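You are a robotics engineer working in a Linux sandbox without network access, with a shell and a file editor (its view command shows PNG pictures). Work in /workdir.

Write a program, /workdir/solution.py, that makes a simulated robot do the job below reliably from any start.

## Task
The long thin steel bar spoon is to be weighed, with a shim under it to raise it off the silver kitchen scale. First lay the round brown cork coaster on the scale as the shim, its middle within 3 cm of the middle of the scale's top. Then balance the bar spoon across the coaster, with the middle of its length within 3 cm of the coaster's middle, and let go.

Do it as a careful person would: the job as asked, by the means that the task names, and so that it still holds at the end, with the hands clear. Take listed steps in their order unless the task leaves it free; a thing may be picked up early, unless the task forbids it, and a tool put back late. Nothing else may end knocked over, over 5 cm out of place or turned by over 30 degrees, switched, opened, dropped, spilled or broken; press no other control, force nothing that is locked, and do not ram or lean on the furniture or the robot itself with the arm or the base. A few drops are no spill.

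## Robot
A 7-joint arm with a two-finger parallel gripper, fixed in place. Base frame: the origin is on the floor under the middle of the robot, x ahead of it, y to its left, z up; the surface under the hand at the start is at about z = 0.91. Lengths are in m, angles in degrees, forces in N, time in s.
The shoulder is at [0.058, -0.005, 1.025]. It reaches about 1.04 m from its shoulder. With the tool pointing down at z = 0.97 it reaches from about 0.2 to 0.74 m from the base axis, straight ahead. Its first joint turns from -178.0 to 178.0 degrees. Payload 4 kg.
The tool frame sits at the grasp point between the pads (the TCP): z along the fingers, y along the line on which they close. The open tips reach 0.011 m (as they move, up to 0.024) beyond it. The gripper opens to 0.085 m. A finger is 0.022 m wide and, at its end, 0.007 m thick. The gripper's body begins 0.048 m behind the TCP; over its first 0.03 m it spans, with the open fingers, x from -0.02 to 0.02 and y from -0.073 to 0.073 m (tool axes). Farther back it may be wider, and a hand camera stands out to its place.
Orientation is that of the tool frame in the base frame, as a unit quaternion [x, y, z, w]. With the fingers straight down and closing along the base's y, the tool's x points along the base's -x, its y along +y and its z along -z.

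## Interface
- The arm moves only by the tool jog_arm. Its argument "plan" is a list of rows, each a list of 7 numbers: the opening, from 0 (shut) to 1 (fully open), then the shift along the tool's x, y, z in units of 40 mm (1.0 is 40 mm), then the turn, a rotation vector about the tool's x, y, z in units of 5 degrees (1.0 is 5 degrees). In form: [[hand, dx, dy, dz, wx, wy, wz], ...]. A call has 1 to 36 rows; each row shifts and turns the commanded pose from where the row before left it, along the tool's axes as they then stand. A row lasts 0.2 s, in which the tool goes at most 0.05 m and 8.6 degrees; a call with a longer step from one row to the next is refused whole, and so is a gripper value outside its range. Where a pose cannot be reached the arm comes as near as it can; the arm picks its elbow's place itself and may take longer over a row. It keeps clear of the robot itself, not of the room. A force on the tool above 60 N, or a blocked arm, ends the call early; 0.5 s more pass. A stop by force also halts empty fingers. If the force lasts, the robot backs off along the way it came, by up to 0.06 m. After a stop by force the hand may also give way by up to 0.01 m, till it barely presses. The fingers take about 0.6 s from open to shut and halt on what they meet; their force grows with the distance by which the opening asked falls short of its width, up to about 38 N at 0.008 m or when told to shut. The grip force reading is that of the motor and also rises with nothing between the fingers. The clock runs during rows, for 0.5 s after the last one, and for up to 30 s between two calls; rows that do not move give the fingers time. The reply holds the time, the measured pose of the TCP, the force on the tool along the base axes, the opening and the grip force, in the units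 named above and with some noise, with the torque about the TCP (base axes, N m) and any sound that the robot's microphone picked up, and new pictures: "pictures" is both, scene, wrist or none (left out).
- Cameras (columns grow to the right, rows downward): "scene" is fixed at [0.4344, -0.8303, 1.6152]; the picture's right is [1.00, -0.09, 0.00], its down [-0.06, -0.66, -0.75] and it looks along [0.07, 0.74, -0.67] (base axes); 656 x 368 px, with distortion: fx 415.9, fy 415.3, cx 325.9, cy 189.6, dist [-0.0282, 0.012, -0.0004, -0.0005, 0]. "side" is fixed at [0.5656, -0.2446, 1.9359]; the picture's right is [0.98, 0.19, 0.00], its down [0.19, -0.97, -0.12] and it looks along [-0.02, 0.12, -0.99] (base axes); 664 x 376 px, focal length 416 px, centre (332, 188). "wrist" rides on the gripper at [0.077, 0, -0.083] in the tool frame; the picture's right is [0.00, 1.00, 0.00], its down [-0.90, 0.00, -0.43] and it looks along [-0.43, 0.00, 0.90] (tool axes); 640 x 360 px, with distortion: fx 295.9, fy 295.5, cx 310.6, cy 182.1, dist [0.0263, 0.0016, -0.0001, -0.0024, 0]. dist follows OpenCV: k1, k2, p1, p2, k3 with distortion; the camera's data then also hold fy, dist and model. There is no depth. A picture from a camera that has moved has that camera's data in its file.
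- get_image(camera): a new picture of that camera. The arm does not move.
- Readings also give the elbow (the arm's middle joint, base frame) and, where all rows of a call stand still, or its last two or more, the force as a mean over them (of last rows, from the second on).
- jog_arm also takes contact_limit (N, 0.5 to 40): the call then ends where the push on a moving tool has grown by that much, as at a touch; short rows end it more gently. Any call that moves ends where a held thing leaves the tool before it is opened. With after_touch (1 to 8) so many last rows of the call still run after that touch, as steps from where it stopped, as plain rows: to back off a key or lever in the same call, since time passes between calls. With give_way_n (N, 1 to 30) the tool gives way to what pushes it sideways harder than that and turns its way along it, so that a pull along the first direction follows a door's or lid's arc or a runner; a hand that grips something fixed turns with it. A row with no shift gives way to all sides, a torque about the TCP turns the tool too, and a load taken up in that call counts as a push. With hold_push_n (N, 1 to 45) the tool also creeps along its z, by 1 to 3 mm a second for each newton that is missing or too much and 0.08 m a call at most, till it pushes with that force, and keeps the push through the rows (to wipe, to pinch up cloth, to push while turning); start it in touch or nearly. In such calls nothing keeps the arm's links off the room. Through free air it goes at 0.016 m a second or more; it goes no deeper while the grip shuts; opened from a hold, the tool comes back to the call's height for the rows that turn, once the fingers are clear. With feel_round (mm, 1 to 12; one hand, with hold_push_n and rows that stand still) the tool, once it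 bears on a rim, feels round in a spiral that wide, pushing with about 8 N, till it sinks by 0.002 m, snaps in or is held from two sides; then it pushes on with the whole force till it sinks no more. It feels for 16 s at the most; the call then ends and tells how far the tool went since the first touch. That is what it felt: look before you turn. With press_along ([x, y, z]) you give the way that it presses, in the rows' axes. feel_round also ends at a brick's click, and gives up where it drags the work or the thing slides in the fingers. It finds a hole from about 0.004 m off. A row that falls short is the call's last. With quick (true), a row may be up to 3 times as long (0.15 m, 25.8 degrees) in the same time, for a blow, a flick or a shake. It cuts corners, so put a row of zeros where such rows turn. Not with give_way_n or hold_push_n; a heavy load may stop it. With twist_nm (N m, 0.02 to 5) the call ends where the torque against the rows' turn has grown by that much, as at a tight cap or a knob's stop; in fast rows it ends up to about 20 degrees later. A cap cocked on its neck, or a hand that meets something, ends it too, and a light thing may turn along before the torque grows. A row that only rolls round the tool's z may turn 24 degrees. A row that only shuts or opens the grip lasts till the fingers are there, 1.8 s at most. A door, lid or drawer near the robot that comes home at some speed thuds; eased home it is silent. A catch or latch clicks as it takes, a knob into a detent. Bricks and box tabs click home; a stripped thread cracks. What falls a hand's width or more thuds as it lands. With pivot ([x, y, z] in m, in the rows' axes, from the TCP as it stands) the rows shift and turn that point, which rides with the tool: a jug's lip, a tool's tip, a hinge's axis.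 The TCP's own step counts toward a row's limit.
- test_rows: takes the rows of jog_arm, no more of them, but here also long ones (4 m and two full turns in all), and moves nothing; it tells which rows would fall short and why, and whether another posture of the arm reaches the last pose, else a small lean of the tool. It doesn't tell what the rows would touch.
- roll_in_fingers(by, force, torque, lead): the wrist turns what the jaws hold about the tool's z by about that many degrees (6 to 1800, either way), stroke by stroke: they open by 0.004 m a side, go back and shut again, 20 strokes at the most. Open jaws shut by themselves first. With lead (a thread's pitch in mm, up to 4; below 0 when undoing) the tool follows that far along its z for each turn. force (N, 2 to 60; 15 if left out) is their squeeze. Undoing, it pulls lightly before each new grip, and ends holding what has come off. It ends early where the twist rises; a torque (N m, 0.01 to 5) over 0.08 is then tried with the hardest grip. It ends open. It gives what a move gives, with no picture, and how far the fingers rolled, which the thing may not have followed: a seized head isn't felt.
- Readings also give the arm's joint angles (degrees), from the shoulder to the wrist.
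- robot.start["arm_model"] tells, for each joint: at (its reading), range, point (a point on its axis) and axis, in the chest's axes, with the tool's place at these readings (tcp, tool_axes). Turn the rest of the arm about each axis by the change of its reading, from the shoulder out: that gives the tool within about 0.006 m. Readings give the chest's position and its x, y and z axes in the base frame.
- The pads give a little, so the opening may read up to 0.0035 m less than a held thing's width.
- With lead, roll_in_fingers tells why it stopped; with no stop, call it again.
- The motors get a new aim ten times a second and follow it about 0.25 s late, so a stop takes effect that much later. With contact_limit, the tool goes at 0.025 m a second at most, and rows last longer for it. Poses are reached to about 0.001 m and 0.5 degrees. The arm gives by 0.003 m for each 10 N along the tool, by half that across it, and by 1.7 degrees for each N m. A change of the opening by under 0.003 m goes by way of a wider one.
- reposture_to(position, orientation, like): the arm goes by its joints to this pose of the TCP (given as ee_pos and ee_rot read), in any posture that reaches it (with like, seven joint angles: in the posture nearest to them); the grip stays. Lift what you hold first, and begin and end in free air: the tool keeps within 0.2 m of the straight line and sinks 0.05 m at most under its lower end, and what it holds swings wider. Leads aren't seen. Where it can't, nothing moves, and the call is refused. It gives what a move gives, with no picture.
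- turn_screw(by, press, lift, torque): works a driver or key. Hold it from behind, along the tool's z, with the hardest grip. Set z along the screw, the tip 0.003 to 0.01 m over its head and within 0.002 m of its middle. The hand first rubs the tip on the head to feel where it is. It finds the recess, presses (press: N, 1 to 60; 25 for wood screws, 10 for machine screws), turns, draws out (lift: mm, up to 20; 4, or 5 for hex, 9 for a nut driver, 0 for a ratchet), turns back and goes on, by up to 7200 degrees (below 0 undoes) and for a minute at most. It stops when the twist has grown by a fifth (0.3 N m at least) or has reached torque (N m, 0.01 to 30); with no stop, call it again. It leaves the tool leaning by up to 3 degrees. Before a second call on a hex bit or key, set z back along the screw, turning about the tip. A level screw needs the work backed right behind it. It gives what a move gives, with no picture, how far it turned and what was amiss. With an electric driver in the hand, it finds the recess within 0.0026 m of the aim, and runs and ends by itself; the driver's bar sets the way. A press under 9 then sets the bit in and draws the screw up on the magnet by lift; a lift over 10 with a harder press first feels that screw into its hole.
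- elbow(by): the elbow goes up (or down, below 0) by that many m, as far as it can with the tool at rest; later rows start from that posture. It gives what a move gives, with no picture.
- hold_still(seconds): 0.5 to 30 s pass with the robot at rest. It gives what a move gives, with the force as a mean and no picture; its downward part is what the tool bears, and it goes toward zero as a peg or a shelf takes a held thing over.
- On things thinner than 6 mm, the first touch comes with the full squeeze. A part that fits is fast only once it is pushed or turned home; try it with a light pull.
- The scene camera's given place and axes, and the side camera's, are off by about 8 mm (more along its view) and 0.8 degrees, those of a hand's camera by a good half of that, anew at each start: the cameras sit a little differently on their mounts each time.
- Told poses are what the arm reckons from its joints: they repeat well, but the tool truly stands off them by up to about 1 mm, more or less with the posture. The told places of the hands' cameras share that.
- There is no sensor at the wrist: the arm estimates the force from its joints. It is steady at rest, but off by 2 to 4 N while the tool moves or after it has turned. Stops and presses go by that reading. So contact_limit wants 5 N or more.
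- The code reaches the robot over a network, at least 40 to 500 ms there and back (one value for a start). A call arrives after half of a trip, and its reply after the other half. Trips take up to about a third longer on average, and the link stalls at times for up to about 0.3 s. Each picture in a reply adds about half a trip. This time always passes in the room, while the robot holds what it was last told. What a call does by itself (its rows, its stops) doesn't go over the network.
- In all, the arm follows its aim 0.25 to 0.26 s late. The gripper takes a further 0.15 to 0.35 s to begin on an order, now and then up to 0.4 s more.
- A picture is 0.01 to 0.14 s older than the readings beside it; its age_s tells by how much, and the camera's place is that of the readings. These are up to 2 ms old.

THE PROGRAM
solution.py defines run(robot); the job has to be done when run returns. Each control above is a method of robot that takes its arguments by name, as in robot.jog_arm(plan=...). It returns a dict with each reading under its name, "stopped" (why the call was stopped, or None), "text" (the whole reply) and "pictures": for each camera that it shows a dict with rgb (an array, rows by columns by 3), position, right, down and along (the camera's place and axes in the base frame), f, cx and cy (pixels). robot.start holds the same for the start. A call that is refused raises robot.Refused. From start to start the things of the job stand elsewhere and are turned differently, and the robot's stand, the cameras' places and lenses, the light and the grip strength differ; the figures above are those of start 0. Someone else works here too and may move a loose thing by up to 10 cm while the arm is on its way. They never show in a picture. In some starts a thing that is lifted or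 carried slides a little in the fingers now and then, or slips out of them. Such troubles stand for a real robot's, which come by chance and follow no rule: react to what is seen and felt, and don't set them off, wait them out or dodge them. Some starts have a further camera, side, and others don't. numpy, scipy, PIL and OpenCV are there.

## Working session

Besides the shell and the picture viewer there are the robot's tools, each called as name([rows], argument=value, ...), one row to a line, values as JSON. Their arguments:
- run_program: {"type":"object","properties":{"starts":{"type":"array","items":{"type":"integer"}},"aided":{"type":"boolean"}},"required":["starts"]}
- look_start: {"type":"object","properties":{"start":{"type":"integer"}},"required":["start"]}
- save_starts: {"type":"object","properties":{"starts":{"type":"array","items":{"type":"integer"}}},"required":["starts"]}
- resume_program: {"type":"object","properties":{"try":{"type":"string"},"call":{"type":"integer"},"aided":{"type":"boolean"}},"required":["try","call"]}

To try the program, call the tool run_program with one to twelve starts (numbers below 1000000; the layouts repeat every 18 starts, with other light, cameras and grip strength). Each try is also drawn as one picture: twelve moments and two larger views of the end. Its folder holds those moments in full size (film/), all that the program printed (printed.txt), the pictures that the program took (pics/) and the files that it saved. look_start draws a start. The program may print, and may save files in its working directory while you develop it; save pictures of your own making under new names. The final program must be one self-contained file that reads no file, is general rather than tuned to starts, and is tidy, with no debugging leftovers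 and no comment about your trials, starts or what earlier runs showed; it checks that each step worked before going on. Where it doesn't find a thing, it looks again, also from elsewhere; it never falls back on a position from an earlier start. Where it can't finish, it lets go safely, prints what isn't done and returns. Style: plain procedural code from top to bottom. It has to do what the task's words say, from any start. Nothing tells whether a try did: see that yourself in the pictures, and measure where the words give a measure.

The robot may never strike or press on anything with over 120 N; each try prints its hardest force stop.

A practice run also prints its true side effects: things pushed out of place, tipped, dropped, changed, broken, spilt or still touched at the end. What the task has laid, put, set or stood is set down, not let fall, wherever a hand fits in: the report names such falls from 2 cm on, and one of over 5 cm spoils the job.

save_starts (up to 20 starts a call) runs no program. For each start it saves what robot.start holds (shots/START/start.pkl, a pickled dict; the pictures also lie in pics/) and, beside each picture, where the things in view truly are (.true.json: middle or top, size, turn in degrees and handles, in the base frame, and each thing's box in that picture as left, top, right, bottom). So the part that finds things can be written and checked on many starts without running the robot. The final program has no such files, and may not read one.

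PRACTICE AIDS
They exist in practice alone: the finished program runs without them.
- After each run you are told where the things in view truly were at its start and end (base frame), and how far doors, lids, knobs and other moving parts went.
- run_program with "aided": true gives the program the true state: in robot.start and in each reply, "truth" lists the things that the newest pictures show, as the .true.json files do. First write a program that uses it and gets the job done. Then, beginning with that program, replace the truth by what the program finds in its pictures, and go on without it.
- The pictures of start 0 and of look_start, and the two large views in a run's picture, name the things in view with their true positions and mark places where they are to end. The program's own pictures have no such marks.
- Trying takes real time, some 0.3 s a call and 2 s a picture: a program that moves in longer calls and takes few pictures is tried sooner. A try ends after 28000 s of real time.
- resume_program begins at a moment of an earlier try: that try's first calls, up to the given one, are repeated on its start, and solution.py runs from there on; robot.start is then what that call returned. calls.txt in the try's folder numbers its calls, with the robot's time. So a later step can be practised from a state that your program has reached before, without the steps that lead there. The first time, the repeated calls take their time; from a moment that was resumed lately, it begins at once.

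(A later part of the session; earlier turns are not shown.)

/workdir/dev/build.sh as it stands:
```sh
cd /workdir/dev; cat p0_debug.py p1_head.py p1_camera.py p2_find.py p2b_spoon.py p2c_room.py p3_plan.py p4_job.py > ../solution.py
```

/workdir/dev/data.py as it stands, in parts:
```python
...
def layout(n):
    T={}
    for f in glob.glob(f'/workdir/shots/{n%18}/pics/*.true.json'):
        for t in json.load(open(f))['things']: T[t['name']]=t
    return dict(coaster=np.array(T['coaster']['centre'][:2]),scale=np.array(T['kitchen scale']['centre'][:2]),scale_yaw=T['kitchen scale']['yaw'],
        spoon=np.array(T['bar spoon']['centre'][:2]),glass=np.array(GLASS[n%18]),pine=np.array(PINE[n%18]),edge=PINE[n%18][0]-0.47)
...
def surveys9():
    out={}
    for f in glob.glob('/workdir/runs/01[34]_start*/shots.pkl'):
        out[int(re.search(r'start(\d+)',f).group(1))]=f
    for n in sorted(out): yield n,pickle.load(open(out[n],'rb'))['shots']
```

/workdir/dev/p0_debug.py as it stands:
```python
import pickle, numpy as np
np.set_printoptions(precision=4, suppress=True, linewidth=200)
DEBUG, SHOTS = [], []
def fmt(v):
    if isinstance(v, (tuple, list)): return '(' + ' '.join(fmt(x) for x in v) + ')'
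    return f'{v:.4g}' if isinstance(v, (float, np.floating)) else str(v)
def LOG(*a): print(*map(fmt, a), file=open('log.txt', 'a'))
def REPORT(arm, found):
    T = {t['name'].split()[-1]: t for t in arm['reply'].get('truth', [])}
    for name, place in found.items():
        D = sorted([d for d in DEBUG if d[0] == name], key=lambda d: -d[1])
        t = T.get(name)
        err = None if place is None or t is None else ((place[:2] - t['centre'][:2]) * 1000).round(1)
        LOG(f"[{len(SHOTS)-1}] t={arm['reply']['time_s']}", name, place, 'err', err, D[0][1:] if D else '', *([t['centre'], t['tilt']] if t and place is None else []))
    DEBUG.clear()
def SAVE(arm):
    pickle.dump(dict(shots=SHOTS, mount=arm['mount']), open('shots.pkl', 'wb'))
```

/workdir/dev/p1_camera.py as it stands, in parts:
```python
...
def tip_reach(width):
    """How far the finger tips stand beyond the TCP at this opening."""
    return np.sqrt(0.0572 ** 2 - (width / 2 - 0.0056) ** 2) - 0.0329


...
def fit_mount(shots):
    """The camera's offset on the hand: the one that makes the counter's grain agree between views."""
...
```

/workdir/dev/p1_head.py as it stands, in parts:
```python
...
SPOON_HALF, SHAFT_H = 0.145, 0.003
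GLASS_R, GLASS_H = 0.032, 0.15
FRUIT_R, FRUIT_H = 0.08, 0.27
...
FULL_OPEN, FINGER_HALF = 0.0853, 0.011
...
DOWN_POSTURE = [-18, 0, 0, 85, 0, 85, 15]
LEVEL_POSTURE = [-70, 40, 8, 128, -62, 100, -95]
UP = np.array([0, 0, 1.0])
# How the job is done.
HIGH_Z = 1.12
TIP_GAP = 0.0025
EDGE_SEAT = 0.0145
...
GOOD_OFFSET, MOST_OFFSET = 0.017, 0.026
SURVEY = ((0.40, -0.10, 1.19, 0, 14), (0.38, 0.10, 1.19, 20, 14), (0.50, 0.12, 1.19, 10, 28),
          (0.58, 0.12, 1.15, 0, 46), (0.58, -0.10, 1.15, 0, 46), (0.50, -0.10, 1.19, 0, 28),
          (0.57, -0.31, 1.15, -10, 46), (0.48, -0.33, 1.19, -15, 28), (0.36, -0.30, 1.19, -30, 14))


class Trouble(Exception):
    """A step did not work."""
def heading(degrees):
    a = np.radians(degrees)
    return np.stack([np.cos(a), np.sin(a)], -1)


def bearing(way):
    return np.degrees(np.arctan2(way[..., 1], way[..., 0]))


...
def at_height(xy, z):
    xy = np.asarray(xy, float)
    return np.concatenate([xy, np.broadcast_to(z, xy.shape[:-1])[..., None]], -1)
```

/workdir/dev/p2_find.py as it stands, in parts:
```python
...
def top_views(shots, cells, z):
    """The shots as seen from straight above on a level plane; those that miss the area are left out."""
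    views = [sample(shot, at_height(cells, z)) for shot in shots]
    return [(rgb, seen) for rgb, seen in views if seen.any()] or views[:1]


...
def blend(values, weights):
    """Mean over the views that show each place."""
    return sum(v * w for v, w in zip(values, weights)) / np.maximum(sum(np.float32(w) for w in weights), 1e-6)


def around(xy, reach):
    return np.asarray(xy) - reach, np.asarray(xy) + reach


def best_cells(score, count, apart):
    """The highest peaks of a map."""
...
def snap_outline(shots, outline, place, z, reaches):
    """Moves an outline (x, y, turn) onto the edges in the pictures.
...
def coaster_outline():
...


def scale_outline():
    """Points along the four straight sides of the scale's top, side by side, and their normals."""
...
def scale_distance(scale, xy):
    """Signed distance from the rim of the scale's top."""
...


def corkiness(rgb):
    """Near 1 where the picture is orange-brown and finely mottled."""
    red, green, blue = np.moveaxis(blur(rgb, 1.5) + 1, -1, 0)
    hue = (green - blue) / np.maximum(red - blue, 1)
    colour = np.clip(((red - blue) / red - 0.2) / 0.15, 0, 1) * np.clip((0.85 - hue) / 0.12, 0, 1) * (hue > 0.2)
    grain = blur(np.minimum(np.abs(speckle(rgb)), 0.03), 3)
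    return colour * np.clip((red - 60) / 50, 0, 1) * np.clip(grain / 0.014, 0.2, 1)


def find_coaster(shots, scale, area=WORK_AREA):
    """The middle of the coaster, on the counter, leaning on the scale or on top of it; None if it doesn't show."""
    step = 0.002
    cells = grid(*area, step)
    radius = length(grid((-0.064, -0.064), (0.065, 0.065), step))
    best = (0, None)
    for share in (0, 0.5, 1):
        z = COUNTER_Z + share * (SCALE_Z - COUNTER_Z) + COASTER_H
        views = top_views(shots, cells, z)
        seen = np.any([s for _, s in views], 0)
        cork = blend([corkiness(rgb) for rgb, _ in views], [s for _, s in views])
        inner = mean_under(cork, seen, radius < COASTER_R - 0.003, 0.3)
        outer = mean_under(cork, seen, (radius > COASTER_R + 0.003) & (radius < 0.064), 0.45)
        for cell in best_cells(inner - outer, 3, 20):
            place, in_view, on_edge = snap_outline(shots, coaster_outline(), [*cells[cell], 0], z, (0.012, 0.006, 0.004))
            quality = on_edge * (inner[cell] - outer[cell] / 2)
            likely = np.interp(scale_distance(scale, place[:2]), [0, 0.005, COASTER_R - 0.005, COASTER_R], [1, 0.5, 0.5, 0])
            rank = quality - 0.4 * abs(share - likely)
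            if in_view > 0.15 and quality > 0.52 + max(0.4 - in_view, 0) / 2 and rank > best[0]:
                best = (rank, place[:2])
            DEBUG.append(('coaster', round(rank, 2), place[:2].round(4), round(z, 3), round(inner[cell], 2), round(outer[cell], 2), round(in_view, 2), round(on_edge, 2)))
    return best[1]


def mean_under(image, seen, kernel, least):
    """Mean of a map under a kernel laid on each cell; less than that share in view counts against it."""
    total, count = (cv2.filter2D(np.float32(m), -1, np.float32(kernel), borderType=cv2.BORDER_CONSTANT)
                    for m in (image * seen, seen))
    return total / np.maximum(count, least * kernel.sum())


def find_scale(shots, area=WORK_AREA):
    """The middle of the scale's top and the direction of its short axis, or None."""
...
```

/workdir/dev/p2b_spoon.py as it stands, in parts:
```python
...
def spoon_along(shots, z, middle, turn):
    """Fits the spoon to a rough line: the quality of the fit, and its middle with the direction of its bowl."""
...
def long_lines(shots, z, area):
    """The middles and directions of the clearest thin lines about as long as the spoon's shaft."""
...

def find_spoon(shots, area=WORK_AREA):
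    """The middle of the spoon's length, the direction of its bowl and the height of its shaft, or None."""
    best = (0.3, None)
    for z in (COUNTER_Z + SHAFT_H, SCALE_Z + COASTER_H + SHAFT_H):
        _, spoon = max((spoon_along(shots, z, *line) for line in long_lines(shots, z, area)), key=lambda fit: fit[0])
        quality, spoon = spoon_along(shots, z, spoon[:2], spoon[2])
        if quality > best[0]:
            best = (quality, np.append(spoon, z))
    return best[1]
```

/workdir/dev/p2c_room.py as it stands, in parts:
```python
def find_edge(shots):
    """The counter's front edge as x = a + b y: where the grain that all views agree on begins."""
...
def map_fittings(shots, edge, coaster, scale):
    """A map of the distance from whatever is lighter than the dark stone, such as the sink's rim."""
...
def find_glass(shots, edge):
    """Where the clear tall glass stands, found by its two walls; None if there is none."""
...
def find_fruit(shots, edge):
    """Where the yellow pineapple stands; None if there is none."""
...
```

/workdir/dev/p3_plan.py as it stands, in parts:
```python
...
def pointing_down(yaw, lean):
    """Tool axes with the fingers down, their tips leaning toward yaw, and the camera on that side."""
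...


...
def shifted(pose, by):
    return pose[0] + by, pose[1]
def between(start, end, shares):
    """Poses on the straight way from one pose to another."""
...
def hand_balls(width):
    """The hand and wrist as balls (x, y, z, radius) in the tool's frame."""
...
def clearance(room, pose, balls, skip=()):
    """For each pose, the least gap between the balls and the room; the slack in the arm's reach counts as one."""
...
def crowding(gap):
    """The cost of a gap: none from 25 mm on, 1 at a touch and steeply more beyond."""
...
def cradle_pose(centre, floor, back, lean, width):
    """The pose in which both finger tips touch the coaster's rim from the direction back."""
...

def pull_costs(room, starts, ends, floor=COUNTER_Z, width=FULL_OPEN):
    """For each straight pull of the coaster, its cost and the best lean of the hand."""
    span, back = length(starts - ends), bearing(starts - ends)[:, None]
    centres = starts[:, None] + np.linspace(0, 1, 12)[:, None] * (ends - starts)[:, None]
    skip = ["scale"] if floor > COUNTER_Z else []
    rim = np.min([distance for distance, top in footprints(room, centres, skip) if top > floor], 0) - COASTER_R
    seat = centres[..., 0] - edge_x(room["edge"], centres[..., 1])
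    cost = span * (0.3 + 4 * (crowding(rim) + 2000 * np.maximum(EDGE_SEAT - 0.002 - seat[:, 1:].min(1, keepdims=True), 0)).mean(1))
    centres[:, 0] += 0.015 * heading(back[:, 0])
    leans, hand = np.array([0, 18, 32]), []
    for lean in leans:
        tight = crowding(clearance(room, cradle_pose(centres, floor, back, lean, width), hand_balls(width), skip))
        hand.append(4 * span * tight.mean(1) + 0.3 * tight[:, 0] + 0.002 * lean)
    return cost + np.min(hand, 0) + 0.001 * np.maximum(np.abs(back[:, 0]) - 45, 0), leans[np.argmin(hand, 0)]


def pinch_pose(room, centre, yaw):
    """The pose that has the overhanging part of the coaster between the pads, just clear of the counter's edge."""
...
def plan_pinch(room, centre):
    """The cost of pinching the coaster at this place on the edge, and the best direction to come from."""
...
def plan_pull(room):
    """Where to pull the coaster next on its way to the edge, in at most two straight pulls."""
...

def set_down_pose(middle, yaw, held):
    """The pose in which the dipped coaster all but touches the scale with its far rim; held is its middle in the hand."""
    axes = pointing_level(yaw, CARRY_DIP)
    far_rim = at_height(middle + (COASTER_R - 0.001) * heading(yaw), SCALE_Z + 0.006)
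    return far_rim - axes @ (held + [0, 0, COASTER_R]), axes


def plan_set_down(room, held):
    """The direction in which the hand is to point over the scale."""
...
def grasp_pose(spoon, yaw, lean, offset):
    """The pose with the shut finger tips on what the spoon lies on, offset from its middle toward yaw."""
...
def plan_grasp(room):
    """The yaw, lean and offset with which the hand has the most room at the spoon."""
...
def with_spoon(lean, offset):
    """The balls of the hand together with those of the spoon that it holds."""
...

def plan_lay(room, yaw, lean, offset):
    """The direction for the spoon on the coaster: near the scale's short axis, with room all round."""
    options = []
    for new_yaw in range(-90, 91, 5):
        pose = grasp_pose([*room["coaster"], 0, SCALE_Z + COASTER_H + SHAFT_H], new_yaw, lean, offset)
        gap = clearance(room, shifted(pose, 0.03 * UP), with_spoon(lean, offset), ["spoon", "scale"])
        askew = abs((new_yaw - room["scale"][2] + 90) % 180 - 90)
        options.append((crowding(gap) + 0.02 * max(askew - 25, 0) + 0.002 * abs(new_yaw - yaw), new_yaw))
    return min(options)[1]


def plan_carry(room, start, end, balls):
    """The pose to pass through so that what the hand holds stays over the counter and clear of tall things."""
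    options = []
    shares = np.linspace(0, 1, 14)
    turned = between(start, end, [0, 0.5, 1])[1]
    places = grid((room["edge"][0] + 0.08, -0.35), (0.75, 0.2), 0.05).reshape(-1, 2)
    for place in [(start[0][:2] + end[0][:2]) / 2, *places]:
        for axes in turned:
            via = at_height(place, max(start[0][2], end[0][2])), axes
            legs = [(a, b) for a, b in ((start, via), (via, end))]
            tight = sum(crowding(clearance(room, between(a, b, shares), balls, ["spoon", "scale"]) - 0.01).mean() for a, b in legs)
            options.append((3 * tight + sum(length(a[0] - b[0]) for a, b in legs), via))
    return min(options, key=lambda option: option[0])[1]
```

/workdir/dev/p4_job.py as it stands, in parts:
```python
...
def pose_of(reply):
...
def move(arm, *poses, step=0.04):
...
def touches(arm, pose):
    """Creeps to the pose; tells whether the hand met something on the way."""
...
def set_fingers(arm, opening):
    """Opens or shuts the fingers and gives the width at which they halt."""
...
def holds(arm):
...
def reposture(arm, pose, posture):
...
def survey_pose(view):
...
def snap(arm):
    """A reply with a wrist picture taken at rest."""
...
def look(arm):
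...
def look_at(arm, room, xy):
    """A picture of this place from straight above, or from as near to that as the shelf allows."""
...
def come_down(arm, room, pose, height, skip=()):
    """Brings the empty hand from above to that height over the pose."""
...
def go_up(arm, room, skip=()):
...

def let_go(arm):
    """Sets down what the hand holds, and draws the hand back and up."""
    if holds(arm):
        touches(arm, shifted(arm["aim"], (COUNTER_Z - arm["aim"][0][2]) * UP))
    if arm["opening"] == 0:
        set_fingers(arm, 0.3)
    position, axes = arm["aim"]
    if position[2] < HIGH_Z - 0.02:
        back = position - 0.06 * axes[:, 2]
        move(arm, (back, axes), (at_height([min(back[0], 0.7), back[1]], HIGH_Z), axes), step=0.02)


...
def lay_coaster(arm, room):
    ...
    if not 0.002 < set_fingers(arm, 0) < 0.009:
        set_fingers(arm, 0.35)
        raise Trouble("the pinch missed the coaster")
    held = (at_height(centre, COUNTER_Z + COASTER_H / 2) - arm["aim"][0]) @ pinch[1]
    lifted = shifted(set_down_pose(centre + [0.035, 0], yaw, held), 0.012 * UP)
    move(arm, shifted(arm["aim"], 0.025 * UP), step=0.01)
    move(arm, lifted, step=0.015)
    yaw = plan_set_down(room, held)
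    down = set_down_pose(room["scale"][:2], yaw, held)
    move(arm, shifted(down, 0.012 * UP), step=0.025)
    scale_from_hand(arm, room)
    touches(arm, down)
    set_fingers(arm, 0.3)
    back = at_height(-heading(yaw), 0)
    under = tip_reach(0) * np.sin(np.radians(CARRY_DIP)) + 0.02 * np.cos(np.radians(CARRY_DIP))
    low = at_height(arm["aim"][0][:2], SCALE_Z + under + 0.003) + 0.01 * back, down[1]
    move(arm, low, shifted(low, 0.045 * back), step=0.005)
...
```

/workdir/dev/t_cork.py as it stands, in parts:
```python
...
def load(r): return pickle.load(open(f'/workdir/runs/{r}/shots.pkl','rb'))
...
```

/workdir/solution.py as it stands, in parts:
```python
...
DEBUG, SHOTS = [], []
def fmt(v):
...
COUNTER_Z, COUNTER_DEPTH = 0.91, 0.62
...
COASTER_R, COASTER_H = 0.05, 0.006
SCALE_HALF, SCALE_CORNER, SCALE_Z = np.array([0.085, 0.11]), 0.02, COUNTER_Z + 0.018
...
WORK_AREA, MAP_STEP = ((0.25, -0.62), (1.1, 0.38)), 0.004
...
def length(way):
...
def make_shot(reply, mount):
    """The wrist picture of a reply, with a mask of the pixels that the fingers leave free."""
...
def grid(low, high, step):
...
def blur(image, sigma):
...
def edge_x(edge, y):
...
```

View /tmp/m.png

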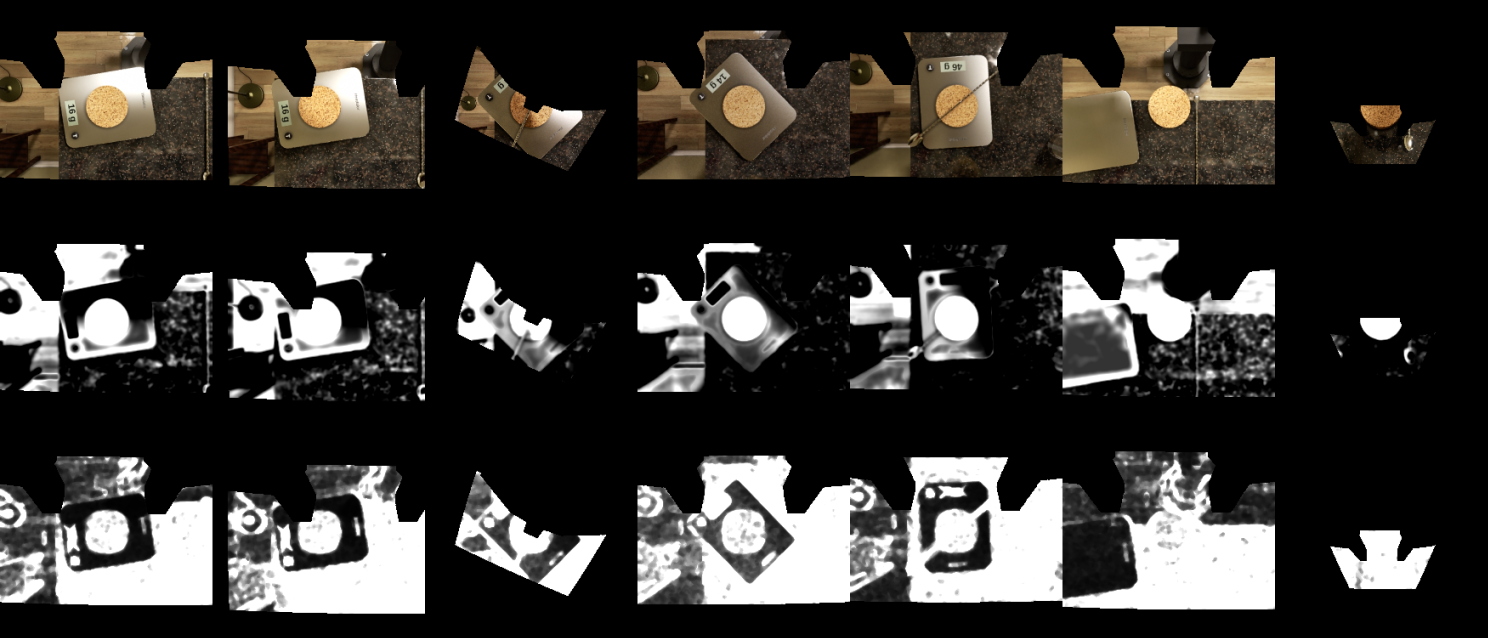

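```bash
cd /workdir/dev && python - <<'E'
s=open('p2_find.py').read()
a=s.index('def corkiness'); b=s.index('def mean_under')
s=s[:a]+'''def corkiness(rgb):
    """Near 1 where the picture is orange-brown and finely mottled in every direction."""
    red, green, blue = np.moveaxis(blur(rgb, 1.5) + 1, -1, 0)
    hue = (green - blue) / np.maximum(red - blue, 1)
    colour = np.clip(((red - blue) / red - 0.2) / 0.15, 0, 1) * np.clip((0.85 - hue) / 0.12, 0, 1) * (hue > 0.2)
    grey = blur(np.log(rgb[..., 1:].mean(-1) + 25), 0.7)
    mottle = np.min([cv2.medianBlur(blur(np.abs(grey - cv2.blur(grey, way)), 1), 5) for way in ((1, 5), (5, 1))], 0)
    return colour * np.clip((red - 60) / 50, 0, 1) * np.clip(mottle / 0.009 - 0.3, 0.1, 1)


def find_coaster(shots, room, area=WORK_AREA, least_in_view=0.45):
    """The middle of the coaster, on the counter, leaning on the scale or on top of it; None if it doesn't show."""
    cells = grid(*area, 0.002)
    radius = length(grid((-0.064, -0.064), (0.065, 0.065), 0.002))
    on_counter = cells[..., 0] > edge_x(room["edge"], cells[..., 1]) - 0.005
    best = (0, None)
    for share in (0, 0.5, 1):
        z = COUNTER_Z + share * (SCALE_Z - COUNTER_Z) + COASTER_H
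        views = top_views(shots, cells, z)
        seen = np.any([s for _, s in views], 0)
        cork = blend([corkiness(rgb) for rgb, _ in views], [s for _, s in views])
        inner = mean_under(cork, seen, radius < COASTER_R - 0.003, min(0.15 + least_in_view, 0.5))
        outer = mean_under(cork, seen, (radius > COASTER_R + 0.003) & (radius < 0.064), 0.45)
        for cell in best_cells((inner - outer) * on_counter, 4, 20):
            place, in_view, on_edge = snap_outline(shots, coaster_outline(), [*cells[cell], 0], z, (0.012, 0.006, 0.004))
            quality = on_edge * (inner[cell] - outer[cell] / 2)
            rim = scale_distance(room["scale"], place[:2])
            rank = quality - 0.4 * abs(share - np.interp(rim, [0, 0.005, COASTER_R - 0.005, COASTER_R], [1, 0.5, 0.5, 0]))
            if in_view > least_in_view and quality > 0.5 + max(0.4 - in_view, 0) / 2 and rank > best[0]:
                best = (rank, place[:2])
            DEBUG.append(('coaster', round(rank, 2), place[:2].round(4), round(z, 3), round(inner[cell], 2), round(outer[cell], 2), round(in_view, 2), round(on_edge, 2)))
    return best[1]


'''+s[b:]
open('p2_find.py','w').write(s)
E
sh build.sh
cat > t_co.py <<'E'
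import pickle,sys,glob,numpy as np,cv2
exec(open('/workdir/solution.py').read())
import data
mounts=pickle.load(open('mounts.pkl','rb'))
def show(tag,f,true):
    D=sorted([d for d in DEBUG if d[0]=='coaster'],key=lambda d:-d[1]); DEBUG.clear()
    good=[d for d in D if length(d[2]-true)<0.02]; bad=[d for d in D if length(d[2]-true)>0.04]
    print(tag,None if f is None else ((f-true)*1000).round(1),fmt(good[0][1:2]+good[0][3:]) if good else '-','| false',fmt(bad[0][1:2]+bad[0][3:]) if bad else '-')
if 's' in sys.argv[1]:
  for n,reps in data.surveys9():
    L=data.layout(n); shots=[make_shot(r,mounts[n]) for r in reps[:9]]
    room=dict(edge=np.array([L['edge'],0]),scale=np.array([*L['scale'],L['scale_yaw']]))
    T={t['name'].split()[-1]:t for r in reps[:9] for t in r.get('truth',[])}
    true=np.array(T['coaster']['centre'][:2]) if 'coaster' in T else L['coaster']
    show(n,find_coaster(shots,room),true)
if 'r' in sys.argv[1]:
  for f in sorted(glob.glob(f'/workdir/runs/{sys.argv[2]}_start*/shots.pkl')):
    D=pickle.load(open(f,'rb')); n=int(f.split('start')[1].split('/')[0]); L=data.layout(n)
    for k,rep in enumerate(D['shots']):
        T={t['name'].split()[-1]:t for t in rep.get('truth',[])}
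        if k<9 or 'coaster' not in T or T['coaster']['tilt']>20: continue
        sc=T.get('scale'); room=dict(edge=np.array([L['edge'],0]),scale=np.array([*sc['centre'][:2],sc['yaw']] if sc else [*L['scale'],L['scale_yaw']]))
        true=np.array(T['coaster']['centre'][:2]); low=rep['ee_pos'][2]<0.95
        show((n,k,round(rep['ee_pos'][2],2)),find_coaster([make_shot(rep,D['mount'])],room,around(true,0.1 if low else 0.27),0.15 if low else 0.45),true)
E
(python t_co.py s > /tmp/a.txt 2>&1 &  python t_co.py r 016 > /tmp/b.txt 2>&1; wait); cat /tmp/a.txt /tmp/b.txt
```

```text
36 [ 0.3 -0.4] (0.99 0.916 0.99 0.01 1 1) | false (0.4 0.916 0.82 0.39 1 0.64)
37 [-1.   1.1] (0.99 0.916 1 0.02 1 1) | false (0.29 0.916 0.65 0.31 1 0.58)
38 [-0.  -1.1] (0.99 0.916 1 0.02 1 1) | false (0.26 0.916 0.62 0.26 0.41 0.53)
39 [-2.   1.9] (0.99 0.916 1 0.02 1 1) | false (0.19 0.916 0.5 0.26 0.66 0.53)
40 [1.2 0.2] (0.99 0.916 1 0.02 1 1) | false (0.4 0.916 0.79 0.37 1 0.67)
41 [1.4 2.6] (0.97 0.916 0.99 0.04 1 1) | false (0.26 0.916 0.47 0.22 1 0.72)
42 [-1.7 -1.3] (0.88 0.916 1 0.23 1 1) | false (0.42 0.916 0.83 0.38 1 0.65)
43 [1.3 1.1] (0.96 0.916 0.99 0.06 1 1) | false (0.23 0.916 0.55 0.36 1 0.62)
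44 [-0.4 -0.8] (0.98 0.916 1 0.04 1 1) | false (0.4 0.916 0.75 0.26 0.42 0.64)
45 [-0.9 -1.6] (0.75 0.916 1 0.22 1 0.85) | false (0.42 0.916 0.79 0.38 1 0.69)
46 [-0. -0.] (0.95 0.916 0.97 0.05 1 1) | false (0.37 0.916 0.83 0.3 0.48 0.55)
47 [-1.3  1.1] (0.99 0.916 1 0.02 1 1) | false (0.38 0.916 0.86 0.43 0.47 0.59)
48 [-0.7 -0.5] (0.94 0.916 0.99 0.03 1 0.97) | false (0.41 0.916 0.75 0.31 1 0.68)
49 [-1.1 -0.7] (0.95 0.916 0.96 0.01 1 1) | false (0.45 0.916 0.89 0.41 1 0.65)
50 [0.6 1.2] (0.75 0.916 0.97 0.06 1 0.79) | false (0.28 0.916 0.8 0.4 0.55 0.47)
51 [-0.4  0.3] (0.96 0.916 1 0.07 1 1) | false (0.38 0.916 0.74 0.36 1 0.67)
52 [0.8 0.3] (0.88 0.916 0.99 0.21 1 1) | false (0.37 0.916 0.92 0.44 1 0.53)
53 [-0.5  0.5] (0.89 0.916 1 0.11 1 0.94) | false (0.4 0.916 0.74 0.35 1 0.7)
54 [-1.8 -1.2] (0.98 0.916 0.99 0.03 1 1) | false (0.36 0.916 0.74 0.24 0.45 0.57)
61 [-1.4  0.6] (0.96 0.916 1 0.07 1 1) | false (0.26 0.916 0.57 0.33 1 0.66)
63 [-1.3 -0.6] (0.83 0.916 0.98 0.05 1 0.87) | false (0.26 0.916 0.51 0.22 1 0.65)
68 [-1.7  0.5] (0.96 0.916 1 0.08 1 1) | false (0.37 0.916 0.96 0.51 1 0.52)
69 [-0.3 -0.5] (0.98 0.916 1 0.05 1 1) | false (0.31 0.916 0.65 0.31 1 0.64)
71 [-1.9  1. ] (0.94 0.916 1 0.11 1 1) | false (0.39 0.916 0.75 0.36 1 0.68)
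(1, 9, 1.12) [-1.2 -0.2] (0.99 0.916 1 0.03 1 1) | false (0.19 0.916 0.52 0.33 1 0.55)
(1, 10, 0.92) [-1.2  0.3] (1 0.916 1 0 0.24 1) | false (0.46 0.916 0.81 0.31 0.34 0.71)
(1, 11, 1.12) [-1.2  0.6] (0.91 0.916 1 0.16 1 0.99) | false (0.21 0.916 0.61 0.38 1 0.5)
(1, 13, 1.12) [-1.5 -0.1] (0.91 0.934 1 0.13 1 0.97) | false (0.14 0.934 0.58 0.35 1 0.35)
(1, 14, 1.12) None - | false (0.13 0.916 0.19 -0 0.27 0.69)
(1, 15, 0.94) None - | false (0 0.925 0 0 0 0)
(1, 16, 0.98) [-1.4  1.1] (0.9 0.934 0.98 0.1 0.65 0.96) | false (0.18 0.916 0.32 0.11 0.38 0.7)
(1, 17, 1.12) [-1.8  0.5] (0.9 0.934 1 0.13 1 0.97) | false (0.15 0.934 0.63 0.42 1 0.36)
(7, 9, 1.12) [-0.2  0.5] (0.97 0.916 1 0.06 1 1) | false (0.19 0.925 0.47 0.15 0.45 0.48)
(7, 10, 1.12) [-1.2  0.5] (0.95 0.916 0.99 0.1 0.62 1) | false (0.21 0.916 0.52 0.33 0.72 0.6)
(7, 11, 0.93) [-1.1  0.6] (1 0.916 1 -0 0.23 1) | false (0.47 0.916 0.68 0.26 0.28 0.85)
(7, 12, 1.12) [-0.5  0.4] (0.96 0.916 1 0.08 1 1) | false (0.21 0.916 0.55 0.39 1 0.59)
(7, 13, 0.92) [-1. -0.] (1 0.916 1 0 0.22 1) | false (0.38 0.916 0.89 0.37 0.25 0.53)
(7, 14, 1.12) [0.1 0.7] (0.87 0.916 1 0.26 1 1) | false (0.28 0.916 0.71 0.46 1 0.59)
(7, 16, 1.12) [-0.5  0.5] (0.95 0.934 1 0.08 1 0.99) | false (0.12 0.925 0.41 0.16 0.78 0.35)
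(7, 17, 1.12) [-0.7  1.1] (0.89 0.934 1 0.1 0.84 0.94) | false (0.2 0.934 0.73 0.5 0.66 0.42)
(7, 18, 1.12) [-0.3  0.7] (0.88 0.934 1 0.23 1 0.99) | false (0.18 0.916 0.45 0.21 1 0.52)
(9, 9, 1.12) [-0.  -0.2] (0.76 0.916 0.99 0.15 1 0.83) | false (0.21 0.916 0.61 0.41 1 0.51)
(9, 10, 0.93) [-0.1 -1. ] (1 0.916 1 -0 0.22 1) | false (0.32 0.916 0.61 0.23 0.48 0.64)
(9, 11, 1.12) [-0.5 -0.8] (0.96 0.916 1 0.07 1 1) | false (0.19 0.916 0.53 0.34 1 0.53)
(9, 12, 0.92) [-0.4 -0.7] (1 0.916 1 0 0.22 1) | false (0.2 0.916 0.51 0.26 0.58 0.53)
(9, 13, 1.12) [0.2 0.1] (0.93 0.916 1 0.12 1 0.99) | false (0.2 0.916 0.64 0.41 1 0.46)
(9, 15, 1.12) [-0.4 -0.5] (0.88 0.934 1 0.24 1 1) | false (0.25 0.916 0.47 0.23 0.43 0.69)
(9, 16, 1.12) None - | false (0.19 0.934 0.47 0.09 0.34 0.44)
(9, 17, 0.94) None - | false (0 0.925 0 0 0 0)
(9, 18, 0.98) [-1.5 -0.2] (0.8 0.934 0.94 0.22 0.58 0.97) | false (0.34 0.916 0.51 0.19 0.2 0.83)
(9, 19, 1.12) [-0.1 -0.7] (0.87 0.934 1 0.26 1 1) | false (0.2 0.916 0.51 0.27 1 0.55)
```

```bash
cd /workdir/dev && cp p4_job.py p4_job_old.py && python - <<'E'
s=open('p2_find.py').read()
s=s.replace("quality > 0.5 + max(0.4 - in_view, 0) / 2","quality > 0.55 + max(0.4 - in_view, 0) / 2")
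open('p2_find.py','w').write(s)

s=open('p2b_spoon.py').read()
a=s.index('def find_spoon')
s=s[:a]+'''def find_spoon(shots, room, area=WORK_AREA):
    """The middle of the spoon's length, the direction of its bowl and the height of its shaft, or None."""
    best = (0.28, None)
    for share in (0, 0.5, 1):
        z = COUNTER_Z + share * (SCALE_Z + COASTER_H - COUNTER_Z) + SHAFT_H
        _, spoon = max((spoon_along(shots, z, *line) for line in long_lines(shots, z, area)), key=lambda fit: fit[0])
        quality, spoon = spoon_along(shots, z, spoon[:2], spoon[2])
        rim = scale_distance(room["scale"], spoon[:2] + np.outer(np.linspace(-1, 1, 15), SPOON_HALF * heading(spoon[2])))
        likely = 1 if rim[7] < 0 else 0.5 if rim.min() < -0.008 else 0
        if quality - 0.4 * abs(share - likely) > best[0]:
            best = (quality - 0.4 * abs(share - likely), np.append(spoon, z))
    return best[1]
'''
open('p2b_spoon.py','w').write(s)

s=open('p3_plan.py').read()
s=s.replace('''def set_down_pose(middle, yaw, held):
    """The pose in which the dipped coaster all but touches the scale with its far rim; held is its middle in the hand."""''','''def set_down_pose(middle, floor, yaw, held):
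    """The pose in which the dipped coaster's far rim all but touches the floor; held is its middle in the hand."""''')
s=s.replace("heading(yaw), SCALE_Z + 0.006)","heading(yaw), floor + 0.006)")
s=s.replace('set_down_pose(room["scale"][:2], yaw, held)','set_down_pose(room["scale"][:2], SCALE_Z, yaw, held)')
a=s.index('def plan_lay'); b=s.index('def plan_carry')
s=s[:a]+'''def plan_lay(room, goal, yaw, lean, offset):
    """The pose for laying the spoon at the goal: near the goal's direction, with room all round."""
    options = []
    for new_yaw in range(-90, 91, 5):
        pose = grasp_pose(goal, new_yaw, lean, offset)
        gap = clearance(room, shifted(pose, 0.03 * UP), with_spoon(lean, offset), ["spoon", "scale"])
        askew = abs((new_yaw - goal[2] + 90) % 180 - 90)
        slack = 25 if is_raised(goal) else 0
        options.append((crowding(gap) + 0.02 * max(askew - slack, 0) + 0.002 * abs(new_yaw - yaw), new_yaw))
    return grasp_pose(goal, min(options)[1], lean, offset)


def is_raised(spoon):
    return spoon[3] > COUNTER_Z + 2 * SHAFT_H


'''+s[b:]
open('p3_plan.py','w').write(s)

s=open('p4_job.py').read()
a=s.index('def let_go')
s=s[:a]+'''def release_coaster(arm, floor):
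    """Opens the dipped hand, lets the coaster down on the lower finger and draws that out from under it."""
    set_fingers(arm, 0.3)
    position, axes = arm["aim"]
    back = at_height(-heading(bearing(axes[:, 2])), 0)
    under = -tip_reach(0) * axes[2, 2] + 0.02 * abs(axes[2, 1])
    low = at_height(position[:2], floor + under + 0.003) + 0.01 * back, axes
    if touches(arm, low):
        low = shifted(arm["aim"], 0.003 * UP)
    move(arm, low, shifted(low, 0.045 * back), step=0.005)


def leave_level(arm):
    """Draws the level hand back and up, and turns it to point down again."""
    position, axes = arm["aim"]
    if position[2] < HIGH_Z - 0.04:
        back = at_height(-heading(bearing(axes[:, 2])), 0)
        move(arm, (position + 0.03 * back + 0.002 * UP, axes), step=0.015)
        move(arm, (at_height(position[:2], HIGH_Z) + 0.03 * back, axes))
    reposture(arm, (at_height([0.42, np.clip(position[1], -0.3, -0.1)], 1.19), pointing_down(0, 14)), DOWN_POSTURE)


def let_go(arm, room):
    """Sets down what the hand holds and takes the hand up, from wherever it is."""
    is_level = arm["aim"][1][2, 2] > -0.7
    if holds(arm):
        touches(arm, shifted(arm["aim"], (COUNTER_Z - arm["aim"][0][2]) * UP))
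        if is_level:
            release_coaster(arm, COUNTER_Z)
        else:
            set_fingers(arm, 0.2)
    if is_level:
        leave_level(arm)
    elif arm["aim"][0][2] < HIGH_Z - 0.02:
        go_up(arm, room, ["spoon", "scale"])


# ---------------------------------------------------------------- the job

def survey(arm, room):
    """Looks over the whole counter, each time from somewhat other places, and notes where everything is."""
    reposture(arm, survey_pose(SURVEY[0]), DOWN_POSTURE)
    arm["opening"] = 1.0
    aside = np.array(SURVEY_SHIFTS[arm["surveys"] % len(SURVEY_SHIFTS)])
    arm["surveys"] += 1
    replies = []
    for view in SURVEY:
        move(arm, shifted(survey_pose(view), aside))
        replies.append(snap(arm))
    if not arm["mount"].any():
        arm["mount"] = fit_mount([make_shot(reply, arm["mount"]) for reply in replies])
    shots = [make_shot(reply, arm["mount"]) for reply in replies]
    for name in ("edge", "scale", "coaster", "spoon"):
        place = find(room, name, shots, WORK_AREA)
        REPORT(arm, {name: place})
        if place is None and name not in room:
            raise Trouble(f"the {name} was not found")
        if place is not None:
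            room[name] = place
    room.setdefault("spoon's own place", room["spoon"])
    posts = [(find_glass(shots, room["edge"]), GLASS_R, GLASS_H), (find_fruit(shots, room["edge"]), FRUIT_R, FRUIT_H)]
    room["posts"] = [post for post in posts if post[0] is not None]
    room["fittings"] = map_fittings(shots, room["edge"], room["coaster"], room["scale"])
    LOG('posts', [p[0] for p in room["posts"]])


def find(room, name, shots, area):
    if name == "edge":
        return find_edge(shots)
    if name == "scale":
        return find_scale(shots, area)
    return find_coaster(shots, room, area) if name == "coaster" else find_spoon(shots, room, area)


def seek(arm, room, name, shot=None):
    """Finds a thing anew near where it was: in the given picture, else in new ones from above and from aside."""
    last = room[name][:2]
    for aside in [None] * (shot is not None) + [(0, 0), (0.02, 0.09), (-0.06, -0.09)]:
        if aside is not None:
            shot = look_at(arm, room, last + aside)
        place = find(room, name, [shot], around(last, 0.27))
        REPORT(arm, {name: place})
        if place is not None:
            room[name] = place
            return shot
    raise Trouble(f"the {name} is not where it was")


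def still_there(room, name, seen):
    """Whether a close look bears out a thing's place. A place found again from above after a doubt is believed."""
    known = room[name][:2]
    if seen is not None and length(seen[:2] - known) < 0.008:
        return True
    doubted, room["doubts"][name] = room["doubts"].get(name), known
    LOG('DOUBT', name, seen, known, doubted)
    return doubted is not None and length(doubted - known) < 0.005


def slide_coaster(arm, room, goal, floor, width=FULL_OPEN):
    """Draws the coaster straight to the goal between the two finger tips, if it still lies where it was seen."""
    start = room["coaster"]
    skip = ["scale"] if scale_distance(room["scale"], goal) < 0 else []
    back, lean = bearing(start - goal), pull_costs(room, start[None], goal[None], floor, width, skip)[1][0]
    first, last = (cradle_pose(xy, floor, back, lean, width) for xy in (start + 0.015 * heading(back), goal))
    LOG('slide', start, goal, back, lean, clearance(room, between(first, last, np.linspace(0, 1, 12)), hand_balls(width), skip).min())
    arm["opening"] = width / FULL_OPEN
    come_down(arm, room, first, 0.015, skip)
    if not touches(arm, first):
        seen = find_coaster([look(arm)], room, around(start, 0.1), least_in_view=0.15)
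        REPORT(arm, {"coaster": seen})
        if still_there(room, "coaster", seen):
            move(arm, last, step=0.01)
            move(arm, shifted(last, at_height(0.006 * heading(back), 0)))
            room["coaster"] = goal
    go_up(arm, room, skip)


def pinch_coaster(arm, room, yaw):
    """Takes the coaster by the part that overhangs the edge; gives its middle in the tool's frame."""
    pinch = pinch_pose(room, room["coaster"], yaw)
    ready = shifted(pinch, -0.06 * pinch[1][:, 2])
    reposture(arm, shifted(ready, 0.17 * UP), LEVEL_POSTURE)
    arm["opening"] = 0.35
    move(arm, ready, step=0.025)
    touches(arm, pinch)
    if length(arm["aim"][0] - pinch[0]) > 0.004 or not 0.002 < set_fingers(arm, 0) < 0.009:
        set_fingers(arm, 0.35)
        move(arm, ready, step=0.01)
        raise Trouble("the pinch missed the coaster")
    return (at_height(room["coaster"], COUNTER_Z + COASTER_H / 2) - arm["aim"][0]) @ pinch[1]


def lay_coaster(arm, room):
    """Carries the coaster low from the edge to the scale and lets it down; if the scale has gone, on the counter."""
    yaw = plan_pinch(room, room["coaster"])[1]
    LOG('pinch', plan_pinch(room, room["coaster"]), room["coaster"], room["edge"])
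    held = pinch_coaster(arm, room, yaw)
    inboard = room["coaster"] + [0.035, 0]
    lifted = set_down_pose(inboard, SCALE_Z + 0.012, yaw, held)
    move(arm, shifted(arm["aim"], 0.025 * UP), step=0.01)
    move(arm, lifted, step=0.015)
    goal, floor, last_yaw = room["scale"][:2], SCALE_Z, plan_set_down(room, held)
    move(arm, set_down_pose(goal, floor + 0.012, last_yaw, held), step=0.025)
    seen, in_view, on_edge = snap_outline([look(arm)], scale_outline(), room["scale"], SCALE_Z, (0.009, 0.005, 0.004))
    LOG('scale_from_hand', seen, room["scale"], in_view, on_edge, arm["reply"]["width"])
    if not still_there(room, "scale", seen if in_view > 0.15 and on_edge > 0.6 else None):
        goal, floor, last_yaw = inboard, COUNTER_Z, yaw
        move(arm, lifted, step=0.025)
    touches(arm, set_down_pose(goal, floor, last_yaw, held))
    release_coaster(arm, floor)
    room["coaster"] = goal
    leave_level(arm)
    if floor < SCALE_Z:
        seek(arm, room, "scale")


def carry_spoon(arm, room, goal, balls):
    """Takes the held spoon low over the counter to just above the goal pose."""
    over, start = (shifted(pose, (CARRY_Z - pose[0][2]) * UP) for pose in (goal, arm["aim"]))
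    via = plan_carry(room, start, over, balls)
    LOG('carry', via[0], bearing(via[1][:, 0]), bearing(goal[1][:, 0]))
    move(arm, start, step=0.012)
    move(arm, via, over, step=0.022)


def lay_spoon(arm, room, on_coaster):
    """Takes the spoon by the middle of its shaft and lays it across the coaster, or else back in its own place."""
    yaw, lean, offset = plan_grasp(room)
    grasp, balls = grasp_pose(room["spoon"], yaw, lean, offset), with_spoon(lean, offset)
    LOG('grasp', yaw, lean, offset)
    arm["opening"] = 0.3
    come_down(arm, room, grasp, 0.015, ["spoon", "scale"])
    if not touches(arm, shifted(grasp, -0.035 * UP)):
        raise Trouble("the fingers met no floor beside the spoon")
    move(arm, shifted(arm["aim"], 0.0008 * UP))
    snap(arm)  # DEBUG
    if not 0.0012 < set_fingers(arm, 0) < 0.008:
        set_fingers(arm, 0.3)
        return go_up(arm, room, ["spoon", "scale"])
    if on_coaster:
        goal = np.array([*room["coaster"], room["scale"][2], SCALE_Z + COASTER_H + SHAFT_H])
        lay = plan_lay(room, goal, yaw, lean, offset)
        carry_spoon(arm, room, lay, balls)
        seen = find_coaster([look(arm)], room, around(room["coaster"], 0.12), least_in_view=0.3)
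        REPORT(arm, {"coaster": seen})
        on_coaster = still_there(room, "coaster", seen)
    if not on_coaster:
        goal = room["spoon's own place"]
        lay = plan_lay(room, goal, yaw, lean, offset)
        carry_spoon(arm, room, lay, balls)
    touches(arm, shifted(lay, -0.008 * UP))
    move(arm, shifted(arm["aim"], 0.0005 * UP))
    LOG('release', arm["reply"]["width"], arm["aim"][0] - lay[0])
    set_fingers(arm, 0.2)
    room["spoon"] = goal
    go_up(arm, room, ["spoon", "scale"])


def next_step(arm, room):
    """Looks at how things stand and takes one step toward the goal; tells whether the job is done."""
    room["not done"] = "the coaster is not seen on the middle of the scale, so the spoon is not balanced there either"
    shot = seek(arm, room, "coaster")
    if length(room["coaster"] - room["scale"][:2]) < 0.25:
        seek(arm, room, "scale", shot)
    coaster, scale = room["coaster"], room["scale"]
    centred = length(coaster - scale[:2]) < (MOST_OFFSET if is_raised(room["spoon"]) else GOOD_OFFSET)
    if centred:
        room["not done"] = "the spoon is not seen balanced across the coaster"
    if centred or is_raised(room["spoon"]):
        seek(arm, room, "spoon", shot if length(room["spoon"][:2] - coaster) < 0.05 else None)
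    rim = scale_distance(scale, coaster)
    if centred and length(room["spoon"][:2] - coaster) < MOST_OFFSET:
        return True
    if centred or is_raised(room["spoon"]):
        lay_spoon(arm, room, on_coaster=centred)
    elif rim < -0.005:
        slide_coaster(arm, room, scale[:2], SCALE_Z)
    elif rim < COASTER_R - 0.006:
        way = coaster + np.outer(np.linspace(0, 1, 100), scale[:2] - coaster)
        slide_coaster(arm, room, way[np.argmax(scale_distance(scale, way) < -0.022)], COUNTER_Z, width=0.04)
    elif coaster[0] - edge_x(room["edge"], coaster[1]) < EDGE_SEAT + 0.006 and plan_pinch(room, coaster)[0] < 0.6:
        lay_coaster(arm, room)
    else:
        slide_coaster(arm, room, plan_pull(room), COUNTER_Z)
    return False


def run(robot):
    arm = {"robot": robot, "reply": robot.start, "aim": pose_of(robot.start), "opening": 1.0,
           "mount": np.zeros(6), "surveys": 0}
    room = {"doubts": {}, "not done": "neither the coaster nor the spoon has been laid"}
    SAVE(arm)
    for _ in range(6):
        try:
            survey(arm, room)
            for _ in range(10):
                if next_step(arm, room):
                    print("Done: the coaster lies on the middle of the scale, with the spoon balanced across it.")
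                    return
        except (Trouble, robot.Refused) as trouble:
            print(f"A step did not work: {trouble}")
            LOG('TROUBLE', trouble)
            try:
                let_go(arm, room)
            except (Trouble, robot.Refused) as trouble:
                print(f"The hand did not get clear: {trouble}")
    print(f"Not done: {room['not done']}.")
'''
open('p4_job.py','w').write(s)

s=open('p3_plan.py').read()
s=s.replace("def pull_costs(room, starts, ends, floor=COUNTER_Z, width=FULL_OPEN):","def pull_costs(room, starts, ends, floor=COUNTER_Z, width=FULL_OPEN, skip=()):")
s=s.replace('''    skip = ["scale"] if floor > COUNTER_Z else []
    rim = np.min''','''    rim = np.min''')
open('p3_plan.py','w').write(s)

s=open('p1_head.py').read()
s=s.replace("HIGH_Z = 1.12\n","HIGH_Z, CARRY_Z = 1.12, 0.981\n")
s=s.replace("(0.36, -0.30, 1.19, -30, 14))\n","(0.36, -0.30, 1.19, -30, 14))\nSURVEY_SHIFTS = ((0, 0, 0), (-0.02, 0.04, -0.03), (-0.03, -0.04, 0.02))\n")
open('p1_head.py','w').write(s)
E
cat > p0_debug.py <<'E'
import pickle, numpy as np
np.set_printoptions(precision=4, suppress=True, linewidth=200)
DEBUG, SHOTS, ARM = [], [], []
def fmt(v):
    if isinstance(v, (tuple, list)): return '(' + ' '.join(fmt(x) for x in v) + ')'
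    return f'{v:.4g}' if isinstance(v, (float, np.floating)) else str(v)
def LOG(*a): print(*map(fmt, a), file=open('log.txt', 'a'))
def REPORT(arm, found):
    T = {t['name'].split()[-1]: t for t in arm['reply'].get('truth', [])}
    for name, place in found.items():
        D = sorted([d for d in DEBUG if d[0] == name], key=lambda d: -d[1])
        t = T.get(name)
        err = None if place is None or t is None else ((place[:2] - t['centre'][:2]) * 1000).round(1)
        LOG(f"[{len(SHOTS)-1}] t={arm['reply']['time_s']}", name, place, 'err', err, D[0][1:] if D else '', *([t['centre'], t['tilt']] if t and place is None else []))
    DEBUG.clear()
def SAVE(arm): ARM.append(arm)
E
cat > p9_debug.py <<'E'
_run = run
def run(robot):
    try: _run(robot)
    finally: pickle.dump(dict(shots=SHOTS, mount=ARM[0]['mount']), open('shots.pkl', 'wb'))
E
echo 'cd /workdir/dev; cat p0_debug.py p1_head.py p1_camera.py p2_find.py p2b_spoon.py p2c_room.py p3_plan.py p4_job.py p9_debug.py $1 > ../solution.py' > build.sh; sh build.sh; python -c "exec(open('/workdir/solution.py').read())"; df -h /workdir | tail -1; du -sh /workdir/runs
```

```text
/dev/vda        252G  2.4G   79G   3% /
954M	/workdir/runs
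```

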